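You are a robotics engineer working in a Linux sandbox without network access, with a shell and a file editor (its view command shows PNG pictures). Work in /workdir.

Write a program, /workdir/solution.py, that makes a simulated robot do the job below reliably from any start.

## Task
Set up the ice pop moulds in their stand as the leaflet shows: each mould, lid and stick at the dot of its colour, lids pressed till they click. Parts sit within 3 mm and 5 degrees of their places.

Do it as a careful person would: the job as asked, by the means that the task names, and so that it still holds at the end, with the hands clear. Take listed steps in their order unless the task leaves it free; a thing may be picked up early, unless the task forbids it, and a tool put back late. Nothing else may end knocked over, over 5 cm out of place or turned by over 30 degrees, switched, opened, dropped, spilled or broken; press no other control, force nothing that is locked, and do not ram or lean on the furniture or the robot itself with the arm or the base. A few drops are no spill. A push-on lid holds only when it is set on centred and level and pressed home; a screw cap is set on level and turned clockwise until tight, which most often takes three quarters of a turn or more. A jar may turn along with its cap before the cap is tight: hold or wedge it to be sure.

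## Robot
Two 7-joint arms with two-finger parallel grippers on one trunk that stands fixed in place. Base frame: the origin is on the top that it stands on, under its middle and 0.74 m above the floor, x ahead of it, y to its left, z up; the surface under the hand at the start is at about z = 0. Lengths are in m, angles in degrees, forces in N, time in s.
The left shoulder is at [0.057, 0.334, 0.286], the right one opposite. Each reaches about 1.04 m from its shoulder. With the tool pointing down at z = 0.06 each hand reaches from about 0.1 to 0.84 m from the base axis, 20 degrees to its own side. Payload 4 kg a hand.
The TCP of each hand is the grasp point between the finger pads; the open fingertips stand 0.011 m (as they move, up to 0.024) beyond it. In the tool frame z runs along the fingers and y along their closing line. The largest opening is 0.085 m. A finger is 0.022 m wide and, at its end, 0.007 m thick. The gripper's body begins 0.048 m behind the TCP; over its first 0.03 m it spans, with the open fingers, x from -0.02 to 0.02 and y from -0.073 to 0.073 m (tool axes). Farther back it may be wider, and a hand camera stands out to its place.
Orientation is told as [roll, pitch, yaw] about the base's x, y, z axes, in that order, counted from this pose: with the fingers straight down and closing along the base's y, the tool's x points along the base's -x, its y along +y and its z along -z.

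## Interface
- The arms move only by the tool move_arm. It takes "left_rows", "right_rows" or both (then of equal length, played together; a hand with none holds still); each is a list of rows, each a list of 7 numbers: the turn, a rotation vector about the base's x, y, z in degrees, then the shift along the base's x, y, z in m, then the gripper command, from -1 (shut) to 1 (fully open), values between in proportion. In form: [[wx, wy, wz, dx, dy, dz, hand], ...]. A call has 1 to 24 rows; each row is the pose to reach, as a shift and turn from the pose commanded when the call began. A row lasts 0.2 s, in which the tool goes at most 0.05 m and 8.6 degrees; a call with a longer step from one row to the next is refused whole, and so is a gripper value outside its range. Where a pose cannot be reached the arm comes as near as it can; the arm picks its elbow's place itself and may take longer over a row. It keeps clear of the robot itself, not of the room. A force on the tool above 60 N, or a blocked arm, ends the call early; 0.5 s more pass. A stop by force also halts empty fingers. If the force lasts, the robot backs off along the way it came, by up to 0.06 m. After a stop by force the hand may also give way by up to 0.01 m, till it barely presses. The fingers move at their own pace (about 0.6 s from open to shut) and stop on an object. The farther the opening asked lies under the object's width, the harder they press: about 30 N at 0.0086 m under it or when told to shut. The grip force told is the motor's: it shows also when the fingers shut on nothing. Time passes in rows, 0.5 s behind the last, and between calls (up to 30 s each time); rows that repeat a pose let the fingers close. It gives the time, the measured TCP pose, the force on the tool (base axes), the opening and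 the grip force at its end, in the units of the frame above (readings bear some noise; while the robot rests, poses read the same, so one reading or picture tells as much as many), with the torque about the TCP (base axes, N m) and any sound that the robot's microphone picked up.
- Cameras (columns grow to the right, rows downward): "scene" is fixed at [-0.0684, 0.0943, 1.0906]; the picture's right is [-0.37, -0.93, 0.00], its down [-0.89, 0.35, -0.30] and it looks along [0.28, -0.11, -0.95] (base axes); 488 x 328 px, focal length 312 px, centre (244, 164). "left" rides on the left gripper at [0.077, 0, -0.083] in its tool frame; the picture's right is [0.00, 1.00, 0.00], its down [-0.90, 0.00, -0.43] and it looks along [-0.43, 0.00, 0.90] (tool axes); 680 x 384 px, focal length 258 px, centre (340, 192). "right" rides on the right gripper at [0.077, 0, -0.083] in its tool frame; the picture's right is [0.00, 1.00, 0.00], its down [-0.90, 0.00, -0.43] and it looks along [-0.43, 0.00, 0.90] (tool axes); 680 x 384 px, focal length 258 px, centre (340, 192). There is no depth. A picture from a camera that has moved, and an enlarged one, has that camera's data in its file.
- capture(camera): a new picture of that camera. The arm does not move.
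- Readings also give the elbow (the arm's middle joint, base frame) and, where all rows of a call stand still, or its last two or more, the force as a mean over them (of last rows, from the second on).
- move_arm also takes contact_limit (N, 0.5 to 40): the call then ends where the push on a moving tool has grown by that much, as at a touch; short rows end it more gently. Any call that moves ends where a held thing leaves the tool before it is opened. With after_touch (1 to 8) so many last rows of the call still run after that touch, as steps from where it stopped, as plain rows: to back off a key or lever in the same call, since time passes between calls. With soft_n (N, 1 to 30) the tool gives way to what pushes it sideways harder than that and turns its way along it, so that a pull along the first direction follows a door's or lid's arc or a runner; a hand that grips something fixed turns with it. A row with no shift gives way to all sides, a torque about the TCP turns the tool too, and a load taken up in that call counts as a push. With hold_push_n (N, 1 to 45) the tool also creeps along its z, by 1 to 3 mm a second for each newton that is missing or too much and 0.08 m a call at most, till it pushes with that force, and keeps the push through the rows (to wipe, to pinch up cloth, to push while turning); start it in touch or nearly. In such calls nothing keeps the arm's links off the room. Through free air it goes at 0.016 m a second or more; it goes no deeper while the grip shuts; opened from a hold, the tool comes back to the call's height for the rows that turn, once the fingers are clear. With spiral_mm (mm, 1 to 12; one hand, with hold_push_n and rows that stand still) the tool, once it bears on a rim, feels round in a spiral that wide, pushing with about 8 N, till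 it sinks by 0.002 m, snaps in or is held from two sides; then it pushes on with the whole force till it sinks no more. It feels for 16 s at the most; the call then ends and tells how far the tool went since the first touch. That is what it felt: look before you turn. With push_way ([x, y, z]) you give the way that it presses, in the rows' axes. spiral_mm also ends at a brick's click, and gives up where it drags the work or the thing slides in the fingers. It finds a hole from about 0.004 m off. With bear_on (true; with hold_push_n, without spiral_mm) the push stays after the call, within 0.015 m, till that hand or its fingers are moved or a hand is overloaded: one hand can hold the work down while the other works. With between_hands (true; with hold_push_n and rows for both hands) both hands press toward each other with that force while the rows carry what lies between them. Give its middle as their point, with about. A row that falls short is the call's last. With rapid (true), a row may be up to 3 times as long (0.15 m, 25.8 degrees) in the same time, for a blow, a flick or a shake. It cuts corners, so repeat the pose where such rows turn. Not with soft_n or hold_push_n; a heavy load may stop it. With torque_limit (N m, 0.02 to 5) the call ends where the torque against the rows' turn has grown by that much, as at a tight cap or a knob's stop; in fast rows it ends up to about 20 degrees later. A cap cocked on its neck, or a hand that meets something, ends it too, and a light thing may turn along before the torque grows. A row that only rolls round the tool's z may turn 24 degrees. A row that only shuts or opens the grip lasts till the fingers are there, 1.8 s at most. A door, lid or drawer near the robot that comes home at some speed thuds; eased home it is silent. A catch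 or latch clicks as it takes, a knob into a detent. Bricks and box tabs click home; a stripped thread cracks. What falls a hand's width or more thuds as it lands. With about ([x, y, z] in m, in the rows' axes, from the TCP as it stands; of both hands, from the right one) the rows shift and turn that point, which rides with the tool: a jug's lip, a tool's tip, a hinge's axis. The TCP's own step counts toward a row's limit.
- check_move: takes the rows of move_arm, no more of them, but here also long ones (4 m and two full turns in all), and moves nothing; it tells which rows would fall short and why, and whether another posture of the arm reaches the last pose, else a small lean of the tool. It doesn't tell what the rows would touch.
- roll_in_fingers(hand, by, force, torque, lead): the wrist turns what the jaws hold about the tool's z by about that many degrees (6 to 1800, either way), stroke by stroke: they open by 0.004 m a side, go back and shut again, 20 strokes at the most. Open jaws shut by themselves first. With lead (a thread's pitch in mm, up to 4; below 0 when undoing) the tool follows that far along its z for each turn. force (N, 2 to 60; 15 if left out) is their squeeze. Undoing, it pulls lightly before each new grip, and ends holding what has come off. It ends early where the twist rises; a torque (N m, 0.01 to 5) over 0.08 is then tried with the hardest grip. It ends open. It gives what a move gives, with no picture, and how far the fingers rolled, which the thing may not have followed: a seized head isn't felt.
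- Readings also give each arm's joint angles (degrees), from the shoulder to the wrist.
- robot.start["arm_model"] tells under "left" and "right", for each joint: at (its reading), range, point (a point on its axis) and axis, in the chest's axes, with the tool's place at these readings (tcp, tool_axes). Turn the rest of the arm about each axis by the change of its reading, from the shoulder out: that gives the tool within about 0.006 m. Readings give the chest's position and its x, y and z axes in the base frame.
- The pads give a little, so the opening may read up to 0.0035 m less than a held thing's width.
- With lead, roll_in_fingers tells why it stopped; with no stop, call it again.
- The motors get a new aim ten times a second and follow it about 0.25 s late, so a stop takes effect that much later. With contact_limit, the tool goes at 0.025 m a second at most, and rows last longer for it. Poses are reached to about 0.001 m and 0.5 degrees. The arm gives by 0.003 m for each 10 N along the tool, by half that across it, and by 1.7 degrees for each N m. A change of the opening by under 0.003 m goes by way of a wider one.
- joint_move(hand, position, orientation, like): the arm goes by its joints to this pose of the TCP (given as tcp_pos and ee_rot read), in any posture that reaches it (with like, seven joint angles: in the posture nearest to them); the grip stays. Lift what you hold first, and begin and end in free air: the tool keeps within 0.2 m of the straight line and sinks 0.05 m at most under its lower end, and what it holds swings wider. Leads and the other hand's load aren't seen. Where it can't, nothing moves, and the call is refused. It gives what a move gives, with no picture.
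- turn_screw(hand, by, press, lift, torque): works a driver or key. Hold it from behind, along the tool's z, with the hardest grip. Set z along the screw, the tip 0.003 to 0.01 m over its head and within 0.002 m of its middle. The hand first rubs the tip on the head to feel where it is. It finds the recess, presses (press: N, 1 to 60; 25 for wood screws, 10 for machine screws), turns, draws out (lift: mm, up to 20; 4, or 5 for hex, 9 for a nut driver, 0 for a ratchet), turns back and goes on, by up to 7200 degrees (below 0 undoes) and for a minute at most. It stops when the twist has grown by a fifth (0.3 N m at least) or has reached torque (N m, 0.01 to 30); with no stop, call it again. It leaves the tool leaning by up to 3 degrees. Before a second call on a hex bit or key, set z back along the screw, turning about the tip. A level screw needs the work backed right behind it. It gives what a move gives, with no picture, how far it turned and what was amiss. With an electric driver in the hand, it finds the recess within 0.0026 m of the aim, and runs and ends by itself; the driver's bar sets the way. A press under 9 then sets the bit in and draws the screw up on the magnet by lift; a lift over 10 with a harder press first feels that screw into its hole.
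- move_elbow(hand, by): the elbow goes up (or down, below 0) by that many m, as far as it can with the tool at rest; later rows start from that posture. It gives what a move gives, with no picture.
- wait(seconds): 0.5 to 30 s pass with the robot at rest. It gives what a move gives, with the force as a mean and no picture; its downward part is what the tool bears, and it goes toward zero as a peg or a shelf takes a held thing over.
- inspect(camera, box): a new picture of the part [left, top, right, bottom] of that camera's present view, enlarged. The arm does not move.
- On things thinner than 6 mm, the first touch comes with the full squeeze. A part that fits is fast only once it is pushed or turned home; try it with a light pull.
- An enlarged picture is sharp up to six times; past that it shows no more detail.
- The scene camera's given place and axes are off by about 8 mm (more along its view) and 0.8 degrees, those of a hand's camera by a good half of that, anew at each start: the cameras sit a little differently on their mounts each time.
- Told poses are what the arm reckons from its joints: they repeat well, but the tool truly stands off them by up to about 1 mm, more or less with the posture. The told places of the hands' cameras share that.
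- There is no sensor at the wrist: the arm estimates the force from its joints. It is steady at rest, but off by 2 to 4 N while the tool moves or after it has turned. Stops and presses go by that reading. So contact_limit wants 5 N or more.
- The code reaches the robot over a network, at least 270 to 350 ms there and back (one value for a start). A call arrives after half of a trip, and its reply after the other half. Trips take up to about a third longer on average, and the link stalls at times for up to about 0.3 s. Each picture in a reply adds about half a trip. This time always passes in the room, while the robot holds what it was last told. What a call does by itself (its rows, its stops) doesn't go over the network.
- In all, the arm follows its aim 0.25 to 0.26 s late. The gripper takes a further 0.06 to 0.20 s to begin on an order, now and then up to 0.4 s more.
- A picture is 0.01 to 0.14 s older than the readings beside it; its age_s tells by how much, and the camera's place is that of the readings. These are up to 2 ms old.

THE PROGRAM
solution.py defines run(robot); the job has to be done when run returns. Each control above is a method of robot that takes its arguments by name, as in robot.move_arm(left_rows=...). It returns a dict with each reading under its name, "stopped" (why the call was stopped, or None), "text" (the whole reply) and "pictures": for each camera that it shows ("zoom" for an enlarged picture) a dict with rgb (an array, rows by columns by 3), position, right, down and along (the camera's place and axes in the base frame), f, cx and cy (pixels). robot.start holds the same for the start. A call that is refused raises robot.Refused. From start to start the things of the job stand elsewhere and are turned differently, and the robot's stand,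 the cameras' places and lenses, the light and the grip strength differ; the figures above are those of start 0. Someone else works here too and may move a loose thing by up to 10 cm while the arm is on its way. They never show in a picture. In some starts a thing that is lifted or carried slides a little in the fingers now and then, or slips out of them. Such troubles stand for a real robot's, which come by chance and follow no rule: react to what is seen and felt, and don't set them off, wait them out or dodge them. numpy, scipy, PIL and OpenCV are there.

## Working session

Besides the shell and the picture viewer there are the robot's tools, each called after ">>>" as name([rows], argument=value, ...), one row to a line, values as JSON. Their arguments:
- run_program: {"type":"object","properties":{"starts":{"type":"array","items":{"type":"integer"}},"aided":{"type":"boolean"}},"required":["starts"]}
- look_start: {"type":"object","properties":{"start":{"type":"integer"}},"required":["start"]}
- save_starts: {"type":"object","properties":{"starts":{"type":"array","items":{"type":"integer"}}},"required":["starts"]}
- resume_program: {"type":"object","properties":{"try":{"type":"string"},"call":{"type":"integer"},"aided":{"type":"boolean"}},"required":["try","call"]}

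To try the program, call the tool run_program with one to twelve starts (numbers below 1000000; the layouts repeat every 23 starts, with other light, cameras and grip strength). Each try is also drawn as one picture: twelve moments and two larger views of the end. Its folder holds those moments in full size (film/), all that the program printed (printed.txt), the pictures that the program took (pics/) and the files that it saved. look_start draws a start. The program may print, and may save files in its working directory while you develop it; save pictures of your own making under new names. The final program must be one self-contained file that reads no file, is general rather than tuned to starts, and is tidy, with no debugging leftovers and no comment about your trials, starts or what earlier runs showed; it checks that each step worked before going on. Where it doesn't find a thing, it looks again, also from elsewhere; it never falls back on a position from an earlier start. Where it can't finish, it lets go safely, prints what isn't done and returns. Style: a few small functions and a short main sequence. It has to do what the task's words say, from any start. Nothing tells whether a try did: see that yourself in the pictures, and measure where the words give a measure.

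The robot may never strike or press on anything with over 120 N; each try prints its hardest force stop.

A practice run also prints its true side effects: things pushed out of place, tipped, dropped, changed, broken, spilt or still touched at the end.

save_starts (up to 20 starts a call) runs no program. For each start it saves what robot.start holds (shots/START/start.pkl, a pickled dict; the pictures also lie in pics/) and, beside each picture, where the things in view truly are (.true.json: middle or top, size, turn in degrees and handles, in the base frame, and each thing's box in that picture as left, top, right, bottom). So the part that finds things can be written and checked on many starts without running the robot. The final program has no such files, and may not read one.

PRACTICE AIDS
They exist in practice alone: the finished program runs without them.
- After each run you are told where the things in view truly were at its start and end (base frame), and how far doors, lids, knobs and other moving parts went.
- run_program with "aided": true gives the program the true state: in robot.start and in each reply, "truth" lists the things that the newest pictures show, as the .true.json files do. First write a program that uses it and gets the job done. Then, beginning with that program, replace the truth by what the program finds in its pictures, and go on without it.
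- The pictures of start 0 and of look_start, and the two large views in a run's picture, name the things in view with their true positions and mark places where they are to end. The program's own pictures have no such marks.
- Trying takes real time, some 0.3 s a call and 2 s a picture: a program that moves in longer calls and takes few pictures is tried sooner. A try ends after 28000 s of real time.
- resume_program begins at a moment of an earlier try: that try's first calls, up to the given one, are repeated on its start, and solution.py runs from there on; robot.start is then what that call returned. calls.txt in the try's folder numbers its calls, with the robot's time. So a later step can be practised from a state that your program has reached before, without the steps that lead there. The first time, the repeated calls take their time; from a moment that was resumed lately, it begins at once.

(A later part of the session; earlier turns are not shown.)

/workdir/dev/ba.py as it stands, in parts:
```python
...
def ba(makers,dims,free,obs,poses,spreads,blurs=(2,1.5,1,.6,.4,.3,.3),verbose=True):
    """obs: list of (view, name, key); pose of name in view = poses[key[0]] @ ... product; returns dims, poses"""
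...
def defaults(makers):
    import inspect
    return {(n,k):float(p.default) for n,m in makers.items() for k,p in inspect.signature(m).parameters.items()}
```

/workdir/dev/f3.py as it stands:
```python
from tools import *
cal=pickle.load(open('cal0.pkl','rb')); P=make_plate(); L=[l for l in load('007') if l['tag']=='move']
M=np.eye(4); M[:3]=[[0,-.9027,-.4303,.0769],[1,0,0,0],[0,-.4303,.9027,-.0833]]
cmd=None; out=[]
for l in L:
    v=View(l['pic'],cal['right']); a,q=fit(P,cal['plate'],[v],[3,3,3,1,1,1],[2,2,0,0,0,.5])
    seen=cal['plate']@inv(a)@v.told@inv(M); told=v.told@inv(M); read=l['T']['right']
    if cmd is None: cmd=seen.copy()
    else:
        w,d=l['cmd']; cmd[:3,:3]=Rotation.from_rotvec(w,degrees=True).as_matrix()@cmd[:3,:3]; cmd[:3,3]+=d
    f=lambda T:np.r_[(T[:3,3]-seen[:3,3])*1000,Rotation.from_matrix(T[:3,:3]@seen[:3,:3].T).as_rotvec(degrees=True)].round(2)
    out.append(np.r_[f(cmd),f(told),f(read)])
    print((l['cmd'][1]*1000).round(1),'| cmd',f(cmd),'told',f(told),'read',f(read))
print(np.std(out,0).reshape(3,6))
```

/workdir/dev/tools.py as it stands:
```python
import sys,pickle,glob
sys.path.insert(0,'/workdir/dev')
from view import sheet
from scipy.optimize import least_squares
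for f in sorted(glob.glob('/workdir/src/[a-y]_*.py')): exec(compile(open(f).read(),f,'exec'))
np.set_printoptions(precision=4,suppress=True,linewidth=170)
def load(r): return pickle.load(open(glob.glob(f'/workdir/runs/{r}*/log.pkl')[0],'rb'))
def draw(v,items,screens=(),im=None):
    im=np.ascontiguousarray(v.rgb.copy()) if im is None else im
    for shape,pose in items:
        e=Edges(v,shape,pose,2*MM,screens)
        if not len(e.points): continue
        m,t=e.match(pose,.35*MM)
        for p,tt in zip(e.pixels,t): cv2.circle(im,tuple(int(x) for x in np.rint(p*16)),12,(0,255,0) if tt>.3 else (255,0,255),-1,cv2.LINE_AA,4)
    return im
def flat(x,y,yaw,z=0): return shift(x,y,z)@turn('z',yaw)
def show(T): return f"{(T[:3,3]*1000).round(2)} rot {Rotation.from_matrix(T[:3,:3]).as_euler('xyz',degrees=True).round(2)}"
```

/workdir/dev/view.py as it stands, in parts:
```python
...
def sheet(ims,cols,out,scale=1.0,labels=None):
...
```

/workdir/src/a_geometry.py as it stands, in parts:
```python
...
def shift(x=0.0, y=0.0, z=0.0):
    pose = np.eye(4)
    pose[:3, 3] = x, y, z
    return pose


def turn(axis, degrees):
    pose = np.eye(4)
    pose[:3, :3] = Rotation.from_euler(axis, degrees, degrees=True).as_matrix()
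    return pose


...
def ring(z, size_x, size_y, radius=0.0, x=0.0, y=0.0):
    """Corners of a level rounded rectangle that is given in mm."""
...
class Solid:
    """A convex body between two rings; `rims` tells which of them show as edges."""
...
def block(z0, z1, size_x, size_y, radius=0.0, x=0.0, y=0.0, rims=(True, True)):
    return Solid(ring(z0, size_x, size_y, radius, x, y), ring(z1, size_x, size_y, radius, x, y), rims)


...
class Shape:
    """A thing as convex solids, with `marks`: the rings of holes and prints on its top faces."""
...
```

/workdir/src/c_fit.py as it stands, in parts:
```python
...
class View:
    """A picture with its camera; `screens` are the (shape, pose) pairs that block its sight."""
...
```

View /workdir/dev/a.png

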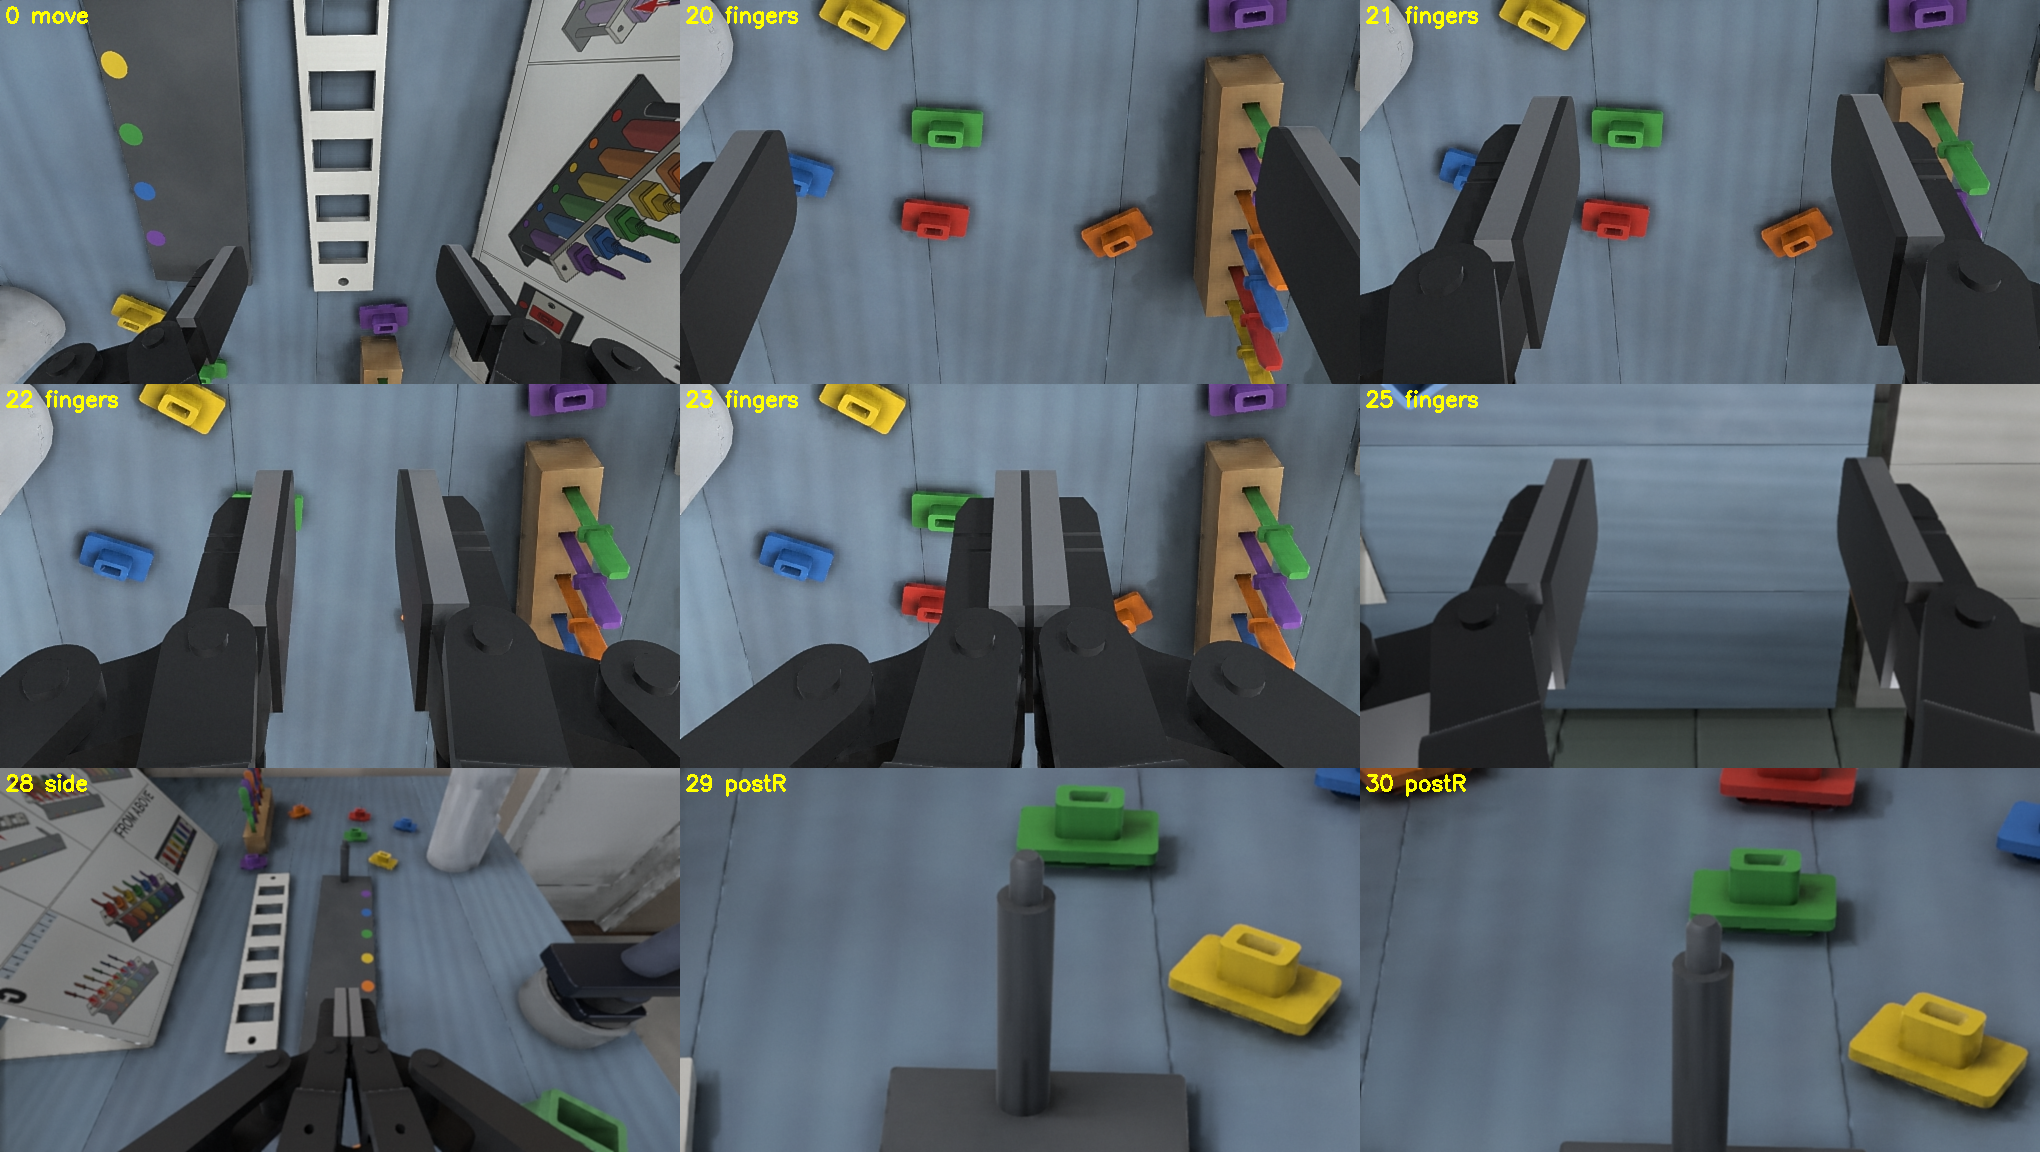

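```bash
cd /workdir/dev; sed -i "s/View(l\['pic'\],cal\['right'\])/View(l['pic'],inv(cal['right']))/; s/@inv(a)@v.told@inv(M)/@inv(a)@v.camera@cal['right']@inv(M)/; s/\[3,3,3,1,1,1\]/[3,3,3,.3,.3,1]/" f3.py; python3 f3.py
```

```text
[ 0.  -0.   0.1] | cmd [ 0.  0.  0.  0.  0. -0.] told [-0.44 -0.04 -0.33 -0.08 -0.04  0.03] read [-1.18 -0.   -0.12 -0.04 -0.02  0.  ]
[ 0.4  0.3 -0.1] | cmd [ 0.4   0.28 -0.05 -0.02 -0.02 -0.  ] told [-0.44 -0.04 -0.27 -0.08 -0.05  0.02] read [-1.27 -0.01 -0.17 -0.04  0.07  0.  ]
[-0.7 -0.1 -0.2] | cmd [-0.28  0.21 -0.24 -0.03 -0.03 -0.02] told [-0.51 -0.04 -0.27 -0.08 -0.04  0.03] read [-1.25 -0.01 -0.16 -0.04  0.07 -0.  ]
[-0. -0. -0.] | cmd [-0.29  0.21 -0.23 -0.02 -0.03 -0.02] told [-0.43 -0.05 -0.26 -0.07 -0.04  0.03] read [-1.27 -0.01 -0.15 -0.03  0.07 -0.  ]
[ 0.  0. -0.] | cmd [-0.3   0.22 -0.25 -0.03 -0.03 -0.02] told [-0.43 -0.04 -0.28 -0.08 -0.04  0.03] read [-1.27 -0.01 -0.17 -0.04  0.07 -0.  ]
[ 0.9  0.1 -0.4] | cmd [ 0.26 -0.52 -0.57 -0.14 -0.07  0.04] told [-0.52  0.16 -0.26 -0.11 -0.04  0.02] read [-1.02  0.26  0.08 -0.1   0.06  0.01]
[-1.  -0.2 -0.1] | cmd [ 0.84 -0.1  -0.57 -0.09  0.05  0.09] told [-0.26  0.17 -0.15 -0.11  0.03  0.02] read [-0.93 -0.01 -0.24 -0.07  0.16 -0.01]
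[-0.7 -0.1  0.4] | cmd [ 0.22 -0.19 -0.18 -0.06 -0.   -0.11] told [-0.09  0.14 -0.35 -0.17  0.07  0.03] read [-0.79  0.23 -0.24 -0.13  0.19 -0.  ]
[-0. -0.  0.] | cmd [ 0.22 -0.18 -0.27 -0.08  0.01 -0.1 ] told [-0.08  0.15 -0.34 -0.19  0.07  0.03] read [-0.9   0.24 -0.34 -0.15  0.2   0.  ]
[1.3 0.8 0.1] | cmd [ 0.08 -0.09  0.13 -0.02 -0.   -0.22] told [-0.3   0.2  -0.07 -0.12 -0.03  0.01] read [-0.78  0.15 -0.17 -0.08  0.1  -0.01]
[5.4 3.9 0.5] | cmd [ 0.64 -0.23 -0.04  0.26 -0.21  0.2 ] told [-0.36  0.04 -0.57 -0.09 -0.03  0.03] read [-1.02  0.27 -0.28 -0.09  0.06  0.02]
[-0.  0.  0.] | cmd [ 0.59 -0.16 -0.04  0.23 -0.19  0.21] told [-0.4   0.12 -0.48 -0.11 -0.03  0.03] read [-1.08  0.14 -0.27 -0.12  0.07  0.02]
[-1.3 -3.5  2.6] | cmd [ 0.63 -0.28 -0.74  0.14 -0.12  0.07] told [-0.26  0.22 -0.39 -0.1  -0.01  0.03] read [-1.32  0.03  0.02 -0.12  0.09 -0.06]
[-0. -0.  0.] | cmd [ 0.68 -0.28 -0.67  0.15 -0.13  0.06] told [-0.32  0.31 -0.32 -0.1  -0.01  0.03] read [-1.18  0.32 -0.01 -0.11  0.08  0.03]
[4.8 4.  1. ] | cmd [ 0.47 -0.33 -0.4   0.28 -0.36 -0.03] told [-0.47  0.35 -0.06 -0.06 -0.08  0.03] read [-1.34  0.01 -0.19 -0.1  -0.01  0.03]
[ 20.1 -12.4  18.2] | cmd [ 0.72 -0.01 -0.22  0.11 -0.26 -0.07] told [-0.31  0.28 -0.17 -0.11 -0.03  0.02] read [-0.76  0.59  0.07 -0.02  0.03  0.05]
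[ 1.  40.   1.9] | cmd [-0.16 -0.29 -0.54  0.26 -0.29  0.08] told [-0.74  0.29 -0.07 -0.06 -0.11  0.04] read [-1.13  0.17  0.16 -0.15  0.06 -0.12]
[-25.6  12.6   5.8] | cmd [ 0.23  0.2  -0.86  0.13 -0.21  0.02] told [-0.23  0.13 -0.23 -0.1  -0.   -0.  ] read [-1.68  0.45 -0.08 -0.11 -0.09  0.02]
[-0.  0.  0.] | cmd [ 0.2   0.19 -0.76  0.14 -0.22  0.02] told [-0.3   0.11 -0.23 -0.09 -0.   -0.  ] read [-1.42  0.34 -0.17 -0.13  0.09  0.01]
[-5.7 31.5 -4.3] | cmd [-0.4  -0.47 -0.37 -0.03 -0.24  0.21] told [-0.51  0.22  0.06 -0.05 -0.02  0.03] read [-1.06 -0.11 -0.15 -0.11  0.02 -0.05]
[[0.3739 0.2379 0.2776 0.1283 0.1178 0.1055]
 [0.1498 0.1244 0.145  0.0333 0.0416 0.0102]
 [0.2285 0.1792 0.1284 0.0404 0.0654 0.0362]]
```

```bash
cd /workdir/src; cat > b_parts.py <<'E'


MOUNT = shift(0.0769, 0, -0.0833) @ turn("y", -25.5) @ turn("z", 90)

def make_plate(L=324,W=58,H=9,sx=25.6,sy=45.6,pitch=46,hx=150,hd=10.2):
    slots = [ring(H, sx, sy, x=pitch*(i-2.5)) for i in range(6)]
    return Shape([block(0, H, L, W, rims=(False,True))], slots + [ring(H, hd, hd, hd/2, x=s*hx) for s in (-1, 1)], 3*MM)

def make_stand(L=332,W=92,H=6,Hd=8,pitch=46,dy=-36,dd=16.2,hx=150,pd=16,ph=72,gd=9,gh=83,td=6,th=86):
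    s=[block(0,H,L,W,rims=(False,True))]
    for k in (-1,1):
        s+=[block(H,ph,pd,pd,pd/2,x=k*hx,rims=(False,True)),block(ph,gh,gd,gd,gd/2,x=k*hx,rims=(False,False)),
            Solid(ring(gh,gd,gd,gd/2,x=k*hx),ring(th,td,td,td/2,x=k*hx),(False,True))]
    return Shape(s,[ring(Hd,dd,dd,dd/2,x=pitch*(i-2.5),y=dy) for i in range(6)],3*MM)

def make_mould(bx=19,by=33,tx=25,ty=45,cz=75,X=29,Y=50,H=84,r=4,mx=19,my=39,mr=1.5,br=3):
    return Shape([Solid(ring(0,bx,by,br),ring(cz,tx,ty,br),(True,False)),block(cz,H,X,Y,r)],[ring(H,mx,my,mr)])

def make_lid(px=18,py=38,pz=5,X=29,Y=50,fz=9,r=3,bx=14,by=24,H=22,br=3,sx=6.5,sy=14):
    return Shape([block(0,pz,px,py,2,rims=(True,False)),block(pz,fz,X,Y,r),block(fz,H,bx,by,br,rims=(False,True))],[ring(H,sx,sy,0.8)],0.9*MM)

def make_stick(tx=1.5,ty=6,tz=4,bx=2.4,by=9.6,gz=75,gt=78,gx=10,gy=20,hx=6.4,hy=14,hz=106,H=110,ex=5,ey=10):
    return Shape([Solid(ring(0,tx,ty),ring(tz,bx,by),(True,False)),block(tz,gz,bx,by,rims=(False,False)),block(gz,gt,gx,gy,2),
        block(gt,hz,hx,hy,2,rims=(False,False)),Solid(ring(hz,hx,hy,2),ring(H,ex,ey,1.5),(False,True))],[],0.9*MM)

def tip_reach(w):
    return 0.011+0.05715*(np.sqrt(1-((w/2-0.005)/0.05715)**2)-0.7546)

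def make_fingers(w=50,dz=0,dw=0,t1=1.3,t2=7.2,X=22,Lz=37.5,r=4):
    tip=tip_reach(w*MM)/MM+dz; solids=[]
    for side in (-1,1):
        for a,b in ((0,t1),(t1,t2)):
            rings=[]
            for y in (a,b):
                q=ring(side*(w/2+dw+y),X,Lz,r,y=tip-Lz/2); q[6:]=ring(side*(w/2+dw+y),X,Lz,0.1,y=tip-Lz/2)[6:]
                rings.append(q[:,[0,2,1]])
            solids.append(Solid(*rings,(a==0,True)))
    return Shape(solids,[],1.2*MM)
E
cd ../dev; cat > f4.py <<'E'
from ba import *
print(MOUNT)
cal=pickle.load(open('cal0.pkl','rb'))
# stand
makers=dict(plate=make_plate,stand=make_stand); dims=defaults(makers)
poses=dict(cal); spreads={k:[.7,.7,.7,.1,.1,.1] for k in poses}; spreads.update({'plate':[3,3,0,0,0,1],'stand':[3,3,0,0,0,1],'left':[5,5,5,1,1,1],'right':[5,5,5,1,1,1]})
obs=[]
for r in ('005','006','007'):
    for i,l in enumerate(load(r)):
        if l['tag'] not in('cal','plateL','plateR','postL','postR','side'): continue
        v=View(l['pic']); h=l['cam']
        if l['tag'] in('cal','side') or (r,i)==('007',30): key=(r,i); poses[key]=np.eye(4); spreads[key]=[.5,.5,.5,.05,.05,.05]
        for n in makers: obs.append((v,n,[v.told,h,key,inv(v.told),n]))
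free=[k for k in dims if k[0]=='stand' and k[1] not in('hx','L','W','th','pitch')]
S,P=ba(makers,dims,free,obs,poses,spreads,blurs=(2,1.5,1,.6,.4,.3,.3),verbose=False)
for k in ('plate','stand','left','right'): print(k,show(poses[k]))
pickle.dump(poses,open('cal0.pkl','wb'))
ims=[draw(o[0],[(S[o[1]],P(o[2],poses))]) for o in (obs[7],obs[-3],obs[-1])]
# fingers
L=load('007'); obs=[]; makers={}
for l in L:
    if l['tag']!='fingers': continue
    h=l['cam']; w=l['st'][h+'_opening']*1000; v=View(l['pic'],inv(poses[h]))
    mk={'f':make_fingers}; d=defaults(mk); d['f','w']=w
    ps={'f':v.told@inv(MOUNT)}
    T,q=fit(make_fingers(w),ps['f'],[v],[2,2,2,0,0,0],[2,2,3,0,0,0]); ps['g']=inv(ps['f'])@T; T0=ps.pop('f')
    o=[(v,'f',[T0,'g'])]
    S,P=ba(mk,d,[('f',k) for k in ('dw','t1','t2','Lz','r')],o,ps,{'g':[2,2,2,0,0,0]},blurs=(.6,.4,.3,.2,.2),verbose=False)
    print(h,w,q,show(ps['g'])); ims.append(draw(v,[(S['f'],T0@ps['g'])]))
sheet(ims[:9],3,'a.png')
E
python3 f4.py
```

```text
[[ 0.     -0.9026 -0.4305  0.0769]
 [ 1.      0.      0.      0.    ]
 [ 0.     -0.4305  0.9026 -0.0833]
 [ 0.      0.      0.      1.    ]]
{'H_st': (6.25, 0.07), 'Hd_st': (8.14, 0.1), 'dy_st': (-35.21, 0.04), 'dd_st': (16.38, 0.04), 'pd_st': (14.56, 0.1), 'ph_st': (72.59, 0.17), 'gd_st': (8.76, 0.22), 'gh_st': (80.23, 1.05), 'td_st': (2.47, 0.12)}
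plate [ 397.29 -108.98   -0.  ] rot [  0.    -0.   -86.33]
stand [ 279.19 -102.44    0.  ] rot [ -0.   -0.  -92.7]
left [ 2.85 -1.96  2.49] rot [-0.52  0.05 -0.1 ]
right [ 1.51  1.15 -4.11] rot [-0.36 -0.36 -0.25]
{'dw_f': (0.1, 0.36), 't1_f': (1.58, 0.13), 't2_f': (6.63, 0.18), 'Lz_f': (37.56, 0.45), 'r_f': (4.39, 0.52)}
right 85.2 0.8962655601659751 [-0.3  0.1  0.7] rot [ 0. -0. -0.]
{'dw_f': (-0.06, 0.24), 't1_f': (1.56, 0.08), 't2_f': (6.61, 0.13), 'Lz_f': (37.41, 0.56), 'r_f': (4.46, 0.74)}
right 50.4 0.7175925925925926 [-0.16  0.08  0.15] rot [ 0. -0. -0.]
{'dw_f': (-0.06, 0.14), 't1_f': (1.55, 0.07), 't2_f': (6.61, 0.14), 'Lz_f': (37.4, 1.05), 'r_f': (4.87, 1.54)}
right 20.400000000000002 0.7546296296296297 [-0.11  0.07 -0.14] rot [ 0. -0. -0.]
{'dw_f': (0.0, 0.05), 't1_f': (1.61, 0.1), 't2_f': (6.66, 0.19), 'Lz_f': (37.64, 2.45), 'r_f': (4.08, 4.56)}
right 0.0 0.5535714285714286 [-3.77  0.81  4.75] rot [ 0. -0. -0.]
{'dw_f': (0.21, 0.33), 't1_f': (1.55, 0.1), 't2_f': (6.64, 0.16), 'Lz_f': (37.43, 0.4), 'r_f': (4.37, 0.52)}
left 85.2 0.7669616519174042 [-0.08  0.44  0.94] rot [ 0. -0. -0.]
{'dw_f': (0.03, 0.25), 't1_f': (1.52, 0.09), 't2_f': (6.6, 0.14), 'Lz_f': (37.17, 0.6), 'r_f': (4.26, 0.77)}
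left 50.4 0.6504629629629629 [0.08 0.41 0.3 ] rot [ 0. -0. -0.]
{'dw_f': (-0.01, 0.14), 't1_f': (1.53, 0.08), 't2_f': (6.6, 0.14), 'Lz_f': (36.91, 1.06), 'r_f': (4.27, 1.49)}
left 20.400000000000002 0.7106481481481481 [ 0.25  0.37 -0.5 ] rot [-0. -0. -0.]
{'dw_f': (-0.0, 0.05), 't1_f': (1.48, 0.1), 't2_f': (6.74, 0.2), 'Lz_f': (37.67, 2.57), 'r_f': (5.06, 4.48)}
left 0.0 0.6017964071856288 [-1.77  1.34  4.92] rot [-0. -0.  0.]
```

View /workdir/dev/a.png

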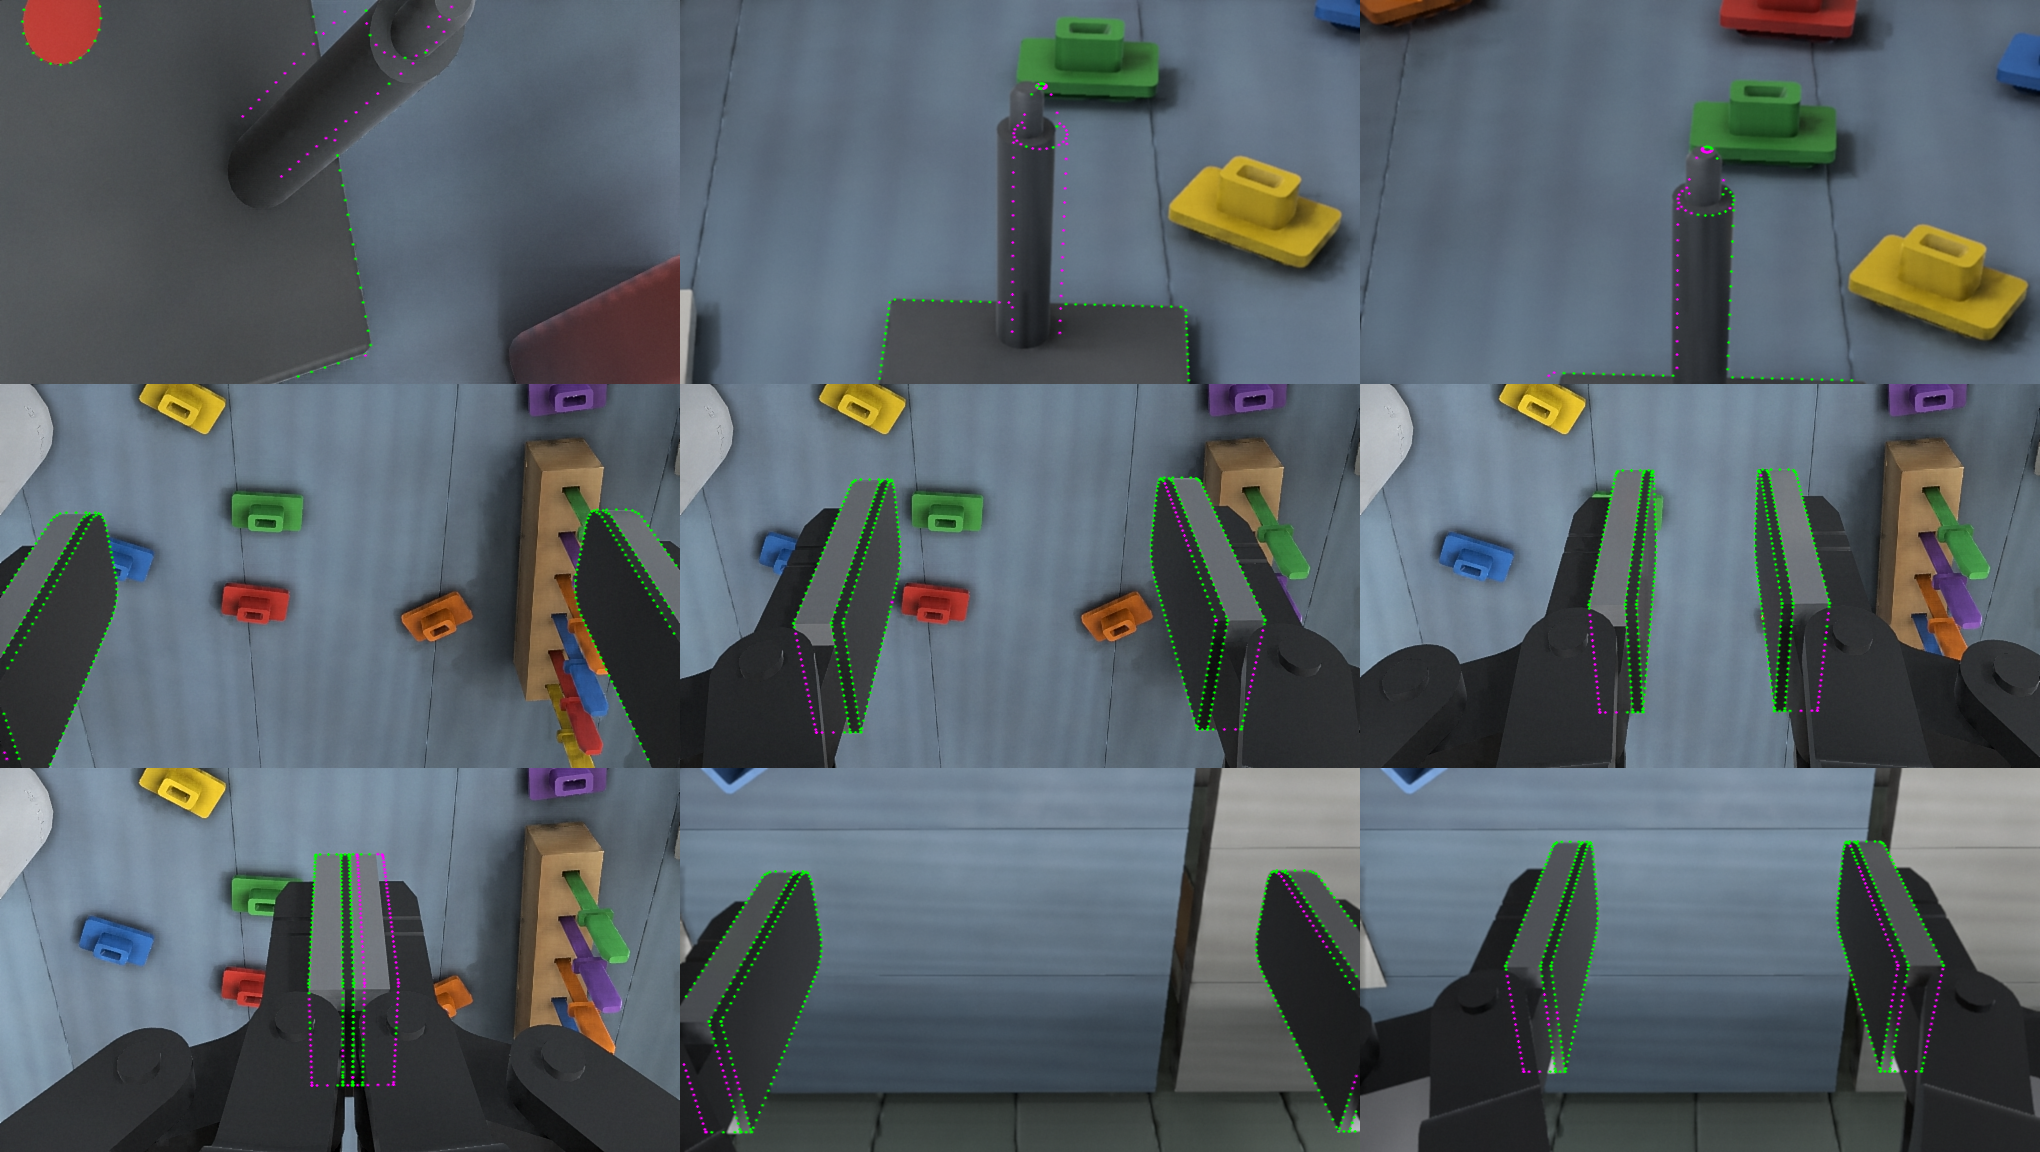

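```bash
cd /workdir/src; sed -i 's/td=6,th=86):/td=6,th=86,py=4):/; s/x=k\*hx/x=k*hx,y=py/g; s/t1=1.3,t2=7.2,X=22,Lz=37.5,r=4/t1=1.55,t2=6.6,X=22,Lz=37.5,r=4.4/; s/return 0.011+0.05715\*(np.sqrt(1-((w\/2-0.005)\/0.05715)\*\*2)-0.7546)/return 0.0244+0.05715*(np.sqrt(1-((w\/2-0.0065)\/0.05715)**2)-1)/' b_parts.py
cd ../dev; python3 - <<'E'
s=open('f4.py').read(); s=s[:s.index('# fingers')]
s+='''
L=load('006')
def views(idx): return [View(L[i]['pic'],inv(poses[L[i]['cam']])) for i in idx]
def toolpose(i): return L[i]['T']['right']
for name,mk,T0,idx,held,G,sp in [
  ('lid',make_lid,flat(.378,-.505,-59),[18,19],[20,21,22,23,24],shift(0,0,.0365)@turn('x',180)@turn('z',90),None),
  ('stick',make_stick,flat(.458,-.438,-86,.005),[25,26],[27,28,29,30,31,32,33,34,35,36],shift(0,0,.114)@turn('x',180)@turn('z',90),None),
  ('mould',make_mould,flat(.348,.111,-174),[37,38],[39,40,41,42,43],shift(0,0,.094)@turn('x',180),None)]:
    M={name:mk}; d=defaults(M); ps={'o':T0,'g':G}; sp={'o':[3,3,.3,0,0,2] if name!='stick' else [3,3,.3,2,2,2],'g':[2,1,2,1,1,1]}; ob=[]
    V=views(idx); ps['o'],q=fit(mk(),T0,V,sp['o'],[4,4,0,0,0,2])
    for i,v in zip(idx,V): ob.append((v,name,['o']))
    for i,v in zip(held,views(held)):
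        Tt=v.told@inv(MOUNT) if L[i]['cam']=='right' else toolpose(i)
        F=make_fingers(L[i]['st']['right_opening']*1000)
        a,q=fit(mk(),Tt@G,[v],[1,1,1,.2,.2,.2],[3,3,3,0,0,0] if L[i]['cam']=='left' else [1,1,1,0,0,0],[(F,Tt)])
        ps['k',i]=np.eye(4); sp['k',i]=[.8,.8,.8,.2,.2,.2] if L[i]['cam']=='left' else [0]*6
        ob.append((v,name,[Tt,('k',i),'g'],[(F,Tt)]))
    free=[k for k in d if k[1] not in('H',)]
    Sx,P=ba(M,d,free,ob,ps,sp,blurs=(2,1.5,1.2,1,.8,.6,.4,.3,.3),verbose=False)
    print(name,show(ps['o']),show(ps['g']),[ps['k',i][:3,3].round(4) for i in held])
    sel={'lid':[1,3,4],'stick':[1,3,9],'mould':[1,3,6]}[name]
    ims+=[draw(ob[k][0],[(Sx[name],P(ob[k][2],ps))],ob[k][3] if len(ob[k])>3 else ()) for k in sel]
sheet(ims,3,'a.png')
'''
open('f5.py','w').write(s)
E
python3 f5.py
```

```text
[[ 0.     -0.9026 -0.4305  0.0769]
 [ 1.      0.      0.      0.    ]
 [ 0.     -0.4305  0.9026 -0.0833]
 [ 0.      0.      0.      1.    ]]
{'H_st': (6.29, 0.07), 'Hd_st': (8.19, 0.09), 'dy_st': (-35.09, 0.04), 'dd_st': (16.38, 0.04), 'pd_st': (15.89, 0.04), 'ph_st': (73.83, 0.09), 'gd_st': (9.24, 0.14), 'gh_st': (83.44, 0.51), 'td_st': (6.05, 0.06), 'py_st': (3.81, 0.03)}
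plate [ 397.14 -109.      0.  ] rot [  0.    -0.   -86.38]
stand [ 278.92 -102.32   -0.  ] rot [ -0.    -0.   -92.73]
left [ 2.89 -1.77  2.67] rot [-0.49  0.09 -0.13]
right [ 1.54  1.26 -4.06] rot [-0.33 -0.35 -0.31]
{'px_li': (18.53, 0.35), 'py_li': (36.12, 0.34), 'pz_li': (5.85, 0.05), 'X_li': (28.97, 0.08), 'Y_li': (49.9, 0.11), 'fz_li': (9.9, 0.04), 'r_li': (2.96, 0.17), 'bx_li': (13.98, 0.11), 'by_li': (23.89, 0.16), 'br_li': (2.81, 0.29), 'sx_li': (7.08, 0.11), 'sy_li': (14.41, 0.2)}
lid [ 378.77 -504.69    0.89] rot [ -0.    -0.   -58.62] [ 0.03  0.13 36.04] rot [179.78  -0.46 -90.01] [array([ 0., -0., -0.]), array([0.0002, 0.0003, 0.0005]), array([-0.0003,  0.0002, -0.0002]), array([ 0.0003,  0.0002, -0.    ]), array([-0.0002,  0.0002,  0.0001])]
{'tx_st': (0.98, 0.39), 'ty_st': (5.72, 0.57), 'tz_st': (4.04, 0.59), 'bx_st': (2.07, 0.06), 'by_st': (9.69, 0.08), 'gz_st': (74.09, 0.2), 'gt_st': (77.12, 0.21), 'gx_st': (9.89, 0.07), 'gy_st': (19.92, 0.17), 'hx_st': (6.37, 0.1), 'hy_st': (13.99, 0.16), 'hz_st': (105.47, 1.24), 'ex_st': (5.02, 0.16), 'ey_st': (9.77, 0.28)}
stick [ 458.97 -436.58    5.06] rot [  0.42   1.47 -86.23] [ -0.81  -0.24 113.72] rot [-179.88    0.1   -90.11] [array([-0., -0., -0.]), array([ 0.0001, -0.0001,  0.0001]), array([-0.0002,  0.0003, -0.0001]), array([-0.0004,  0.0006, -0.0002]), array([-0.0002,  0.    ,  0.0001]), array([ 0.    , -0.0002,  0.0001]), array([ 0.    ,  0.0004, -0.    ]), array([-0.0001,  0.0006,  0.0002]), array([ 0.0002, -0.0001,  0.0001]), array([0., 0., 0.])]
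{'bx_mo': (19.48, 0.17), 'by_mo': (38.26, 0.2), 'tx_mo': (24.11, 0.24), 'ty_mo': (43.5, 0.19), 'cz_mo': (72.04, 0.12), 'X_mo': (29.02, 0.08), 'Y_mo': (49.99, 0.12), 'r_mo': (3.61, 0.18), 'mx_mo': (19.39, 0.09), 'my_mo': (39.33, 0.12), 'mr_mo': (1.75, 0.31), 'br_mo': (2.95, 0.23)}
mould [348.82 111.26   0.6 ] rot [   0.      0.   -174.25] [-0.12 -0.01 93.87] rot [-179.94   -0.03    0.35] [array([ 0., -0.,  0.]), array([ 0.0003, -0.0002, -0.0002]), array([-0.0006,  0.0001, -0.0001]), array([-0.0001,  0.0009, -0.0004]), array([-0.0004,  0.0003,  0.0001])]
```

View /workdir/dev/a.png

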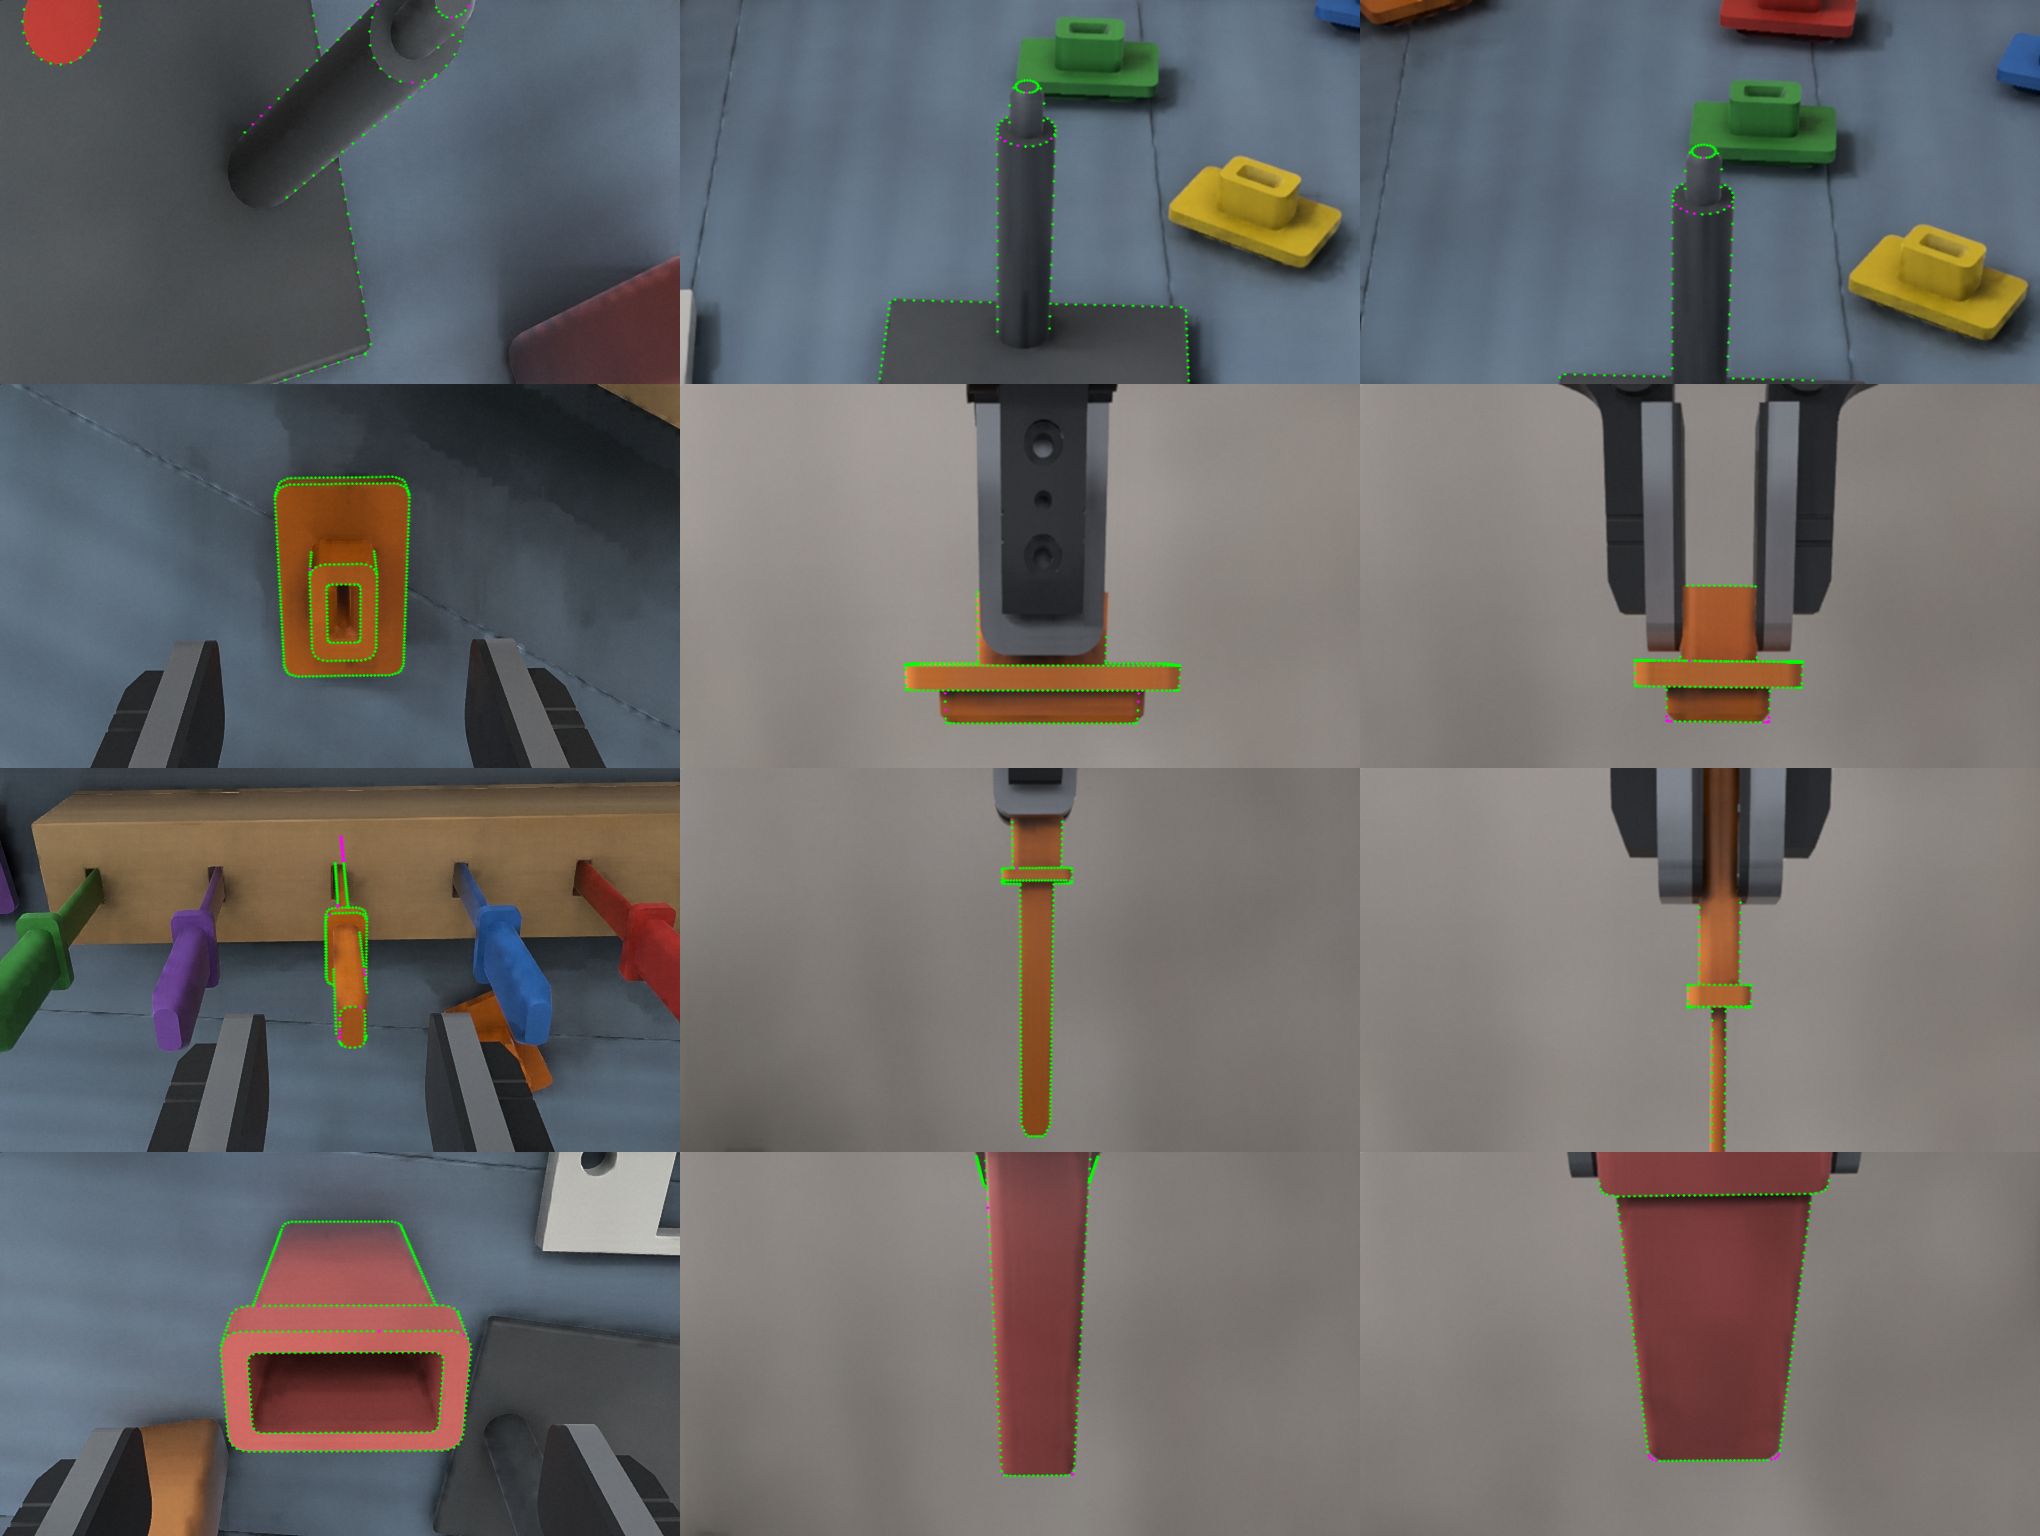

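>>> save_starts(starts=[100,101,102,103,104,105,106,107,108,109,110,111,112,113,114,115,116,117,118,119])

```text
shots/100: start.pkl, pics/000_scene.true.json, pics/000_right.true.json, pics/000_left.true.json
shots/101: start.pkl, pics/000_scene.true.json, pics/000_right.true.json, pics/000_left.true.json
shots/102: start.pkl, pics/000_scene.true.json, pics/000_right.true.json, pics/000_left.true.json
shots/103: start.pkl, pics/000_scene.true.json, pics/000_right.true.json, pics/000_left.true.json
shots/104: start.pkl, pics/000_scene.true.json, pics/000_right.true.json, pics/000_left.true.json
shots/105: start.pkl, pics/000_scene.true.json, pics/000_right.true.json, pics/000_left.true.json
shots/106: start.pkl, pics/000_scene.true.json, pics/000_right.true.json, pics/000_left.true.json
shots/107: start.pkl, pics/000_scene.true.json, pics/000_right.true.json, pics/000_left.true.json
shots/108: start.pkl, pics/000_scene.true.json, pics/000_right.true.json, pics/000_left.true.json
shots/109: start.pkl, pics/000_scene.true.json, pics/000_right.true.json, pics/000_left.true.json
shots/110: start.pkl, pics/000_scene.true.json, pics/000_right.true.json, pics/000_left.true.json
shots/111: start.pkl, pics/000_scene.true.json, pics/000_right.true.json, pics/000_left.true.json
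shots/112: start.pkl, pics/000_scene.true.json, pics/000_right.true.json, pics/000_left.true.json
shots/113: start.pkl, pics/000_scene.true.json, pics/000_right.true.json, pics/000_left.true.json
shots/114: start.pkl, pics/000_scene.true.json, pics/000_right.true.json, pics/000_left.true.json
shots/115: start.pkl, pics/000_scene.true.json, pics/000_right.true.json, pics/000_left.true.json
shots/116: start.pkl, pics/000_scene.true.json, pics/000_right.true.json, pics/000_left.true.json
shots/117: start.pkl, pics/000_scene.true.json, pics/000_right.true.json, pics/000_left.true.json
shots/118: start.pkl, pics/000_scene.true.json, pics/000_right.true.json, pics/000_left.true.json
shots/119: start.pkl, pics/000_scene.true.json, pics/000_right.true.json, pics/000_left.true.json
```

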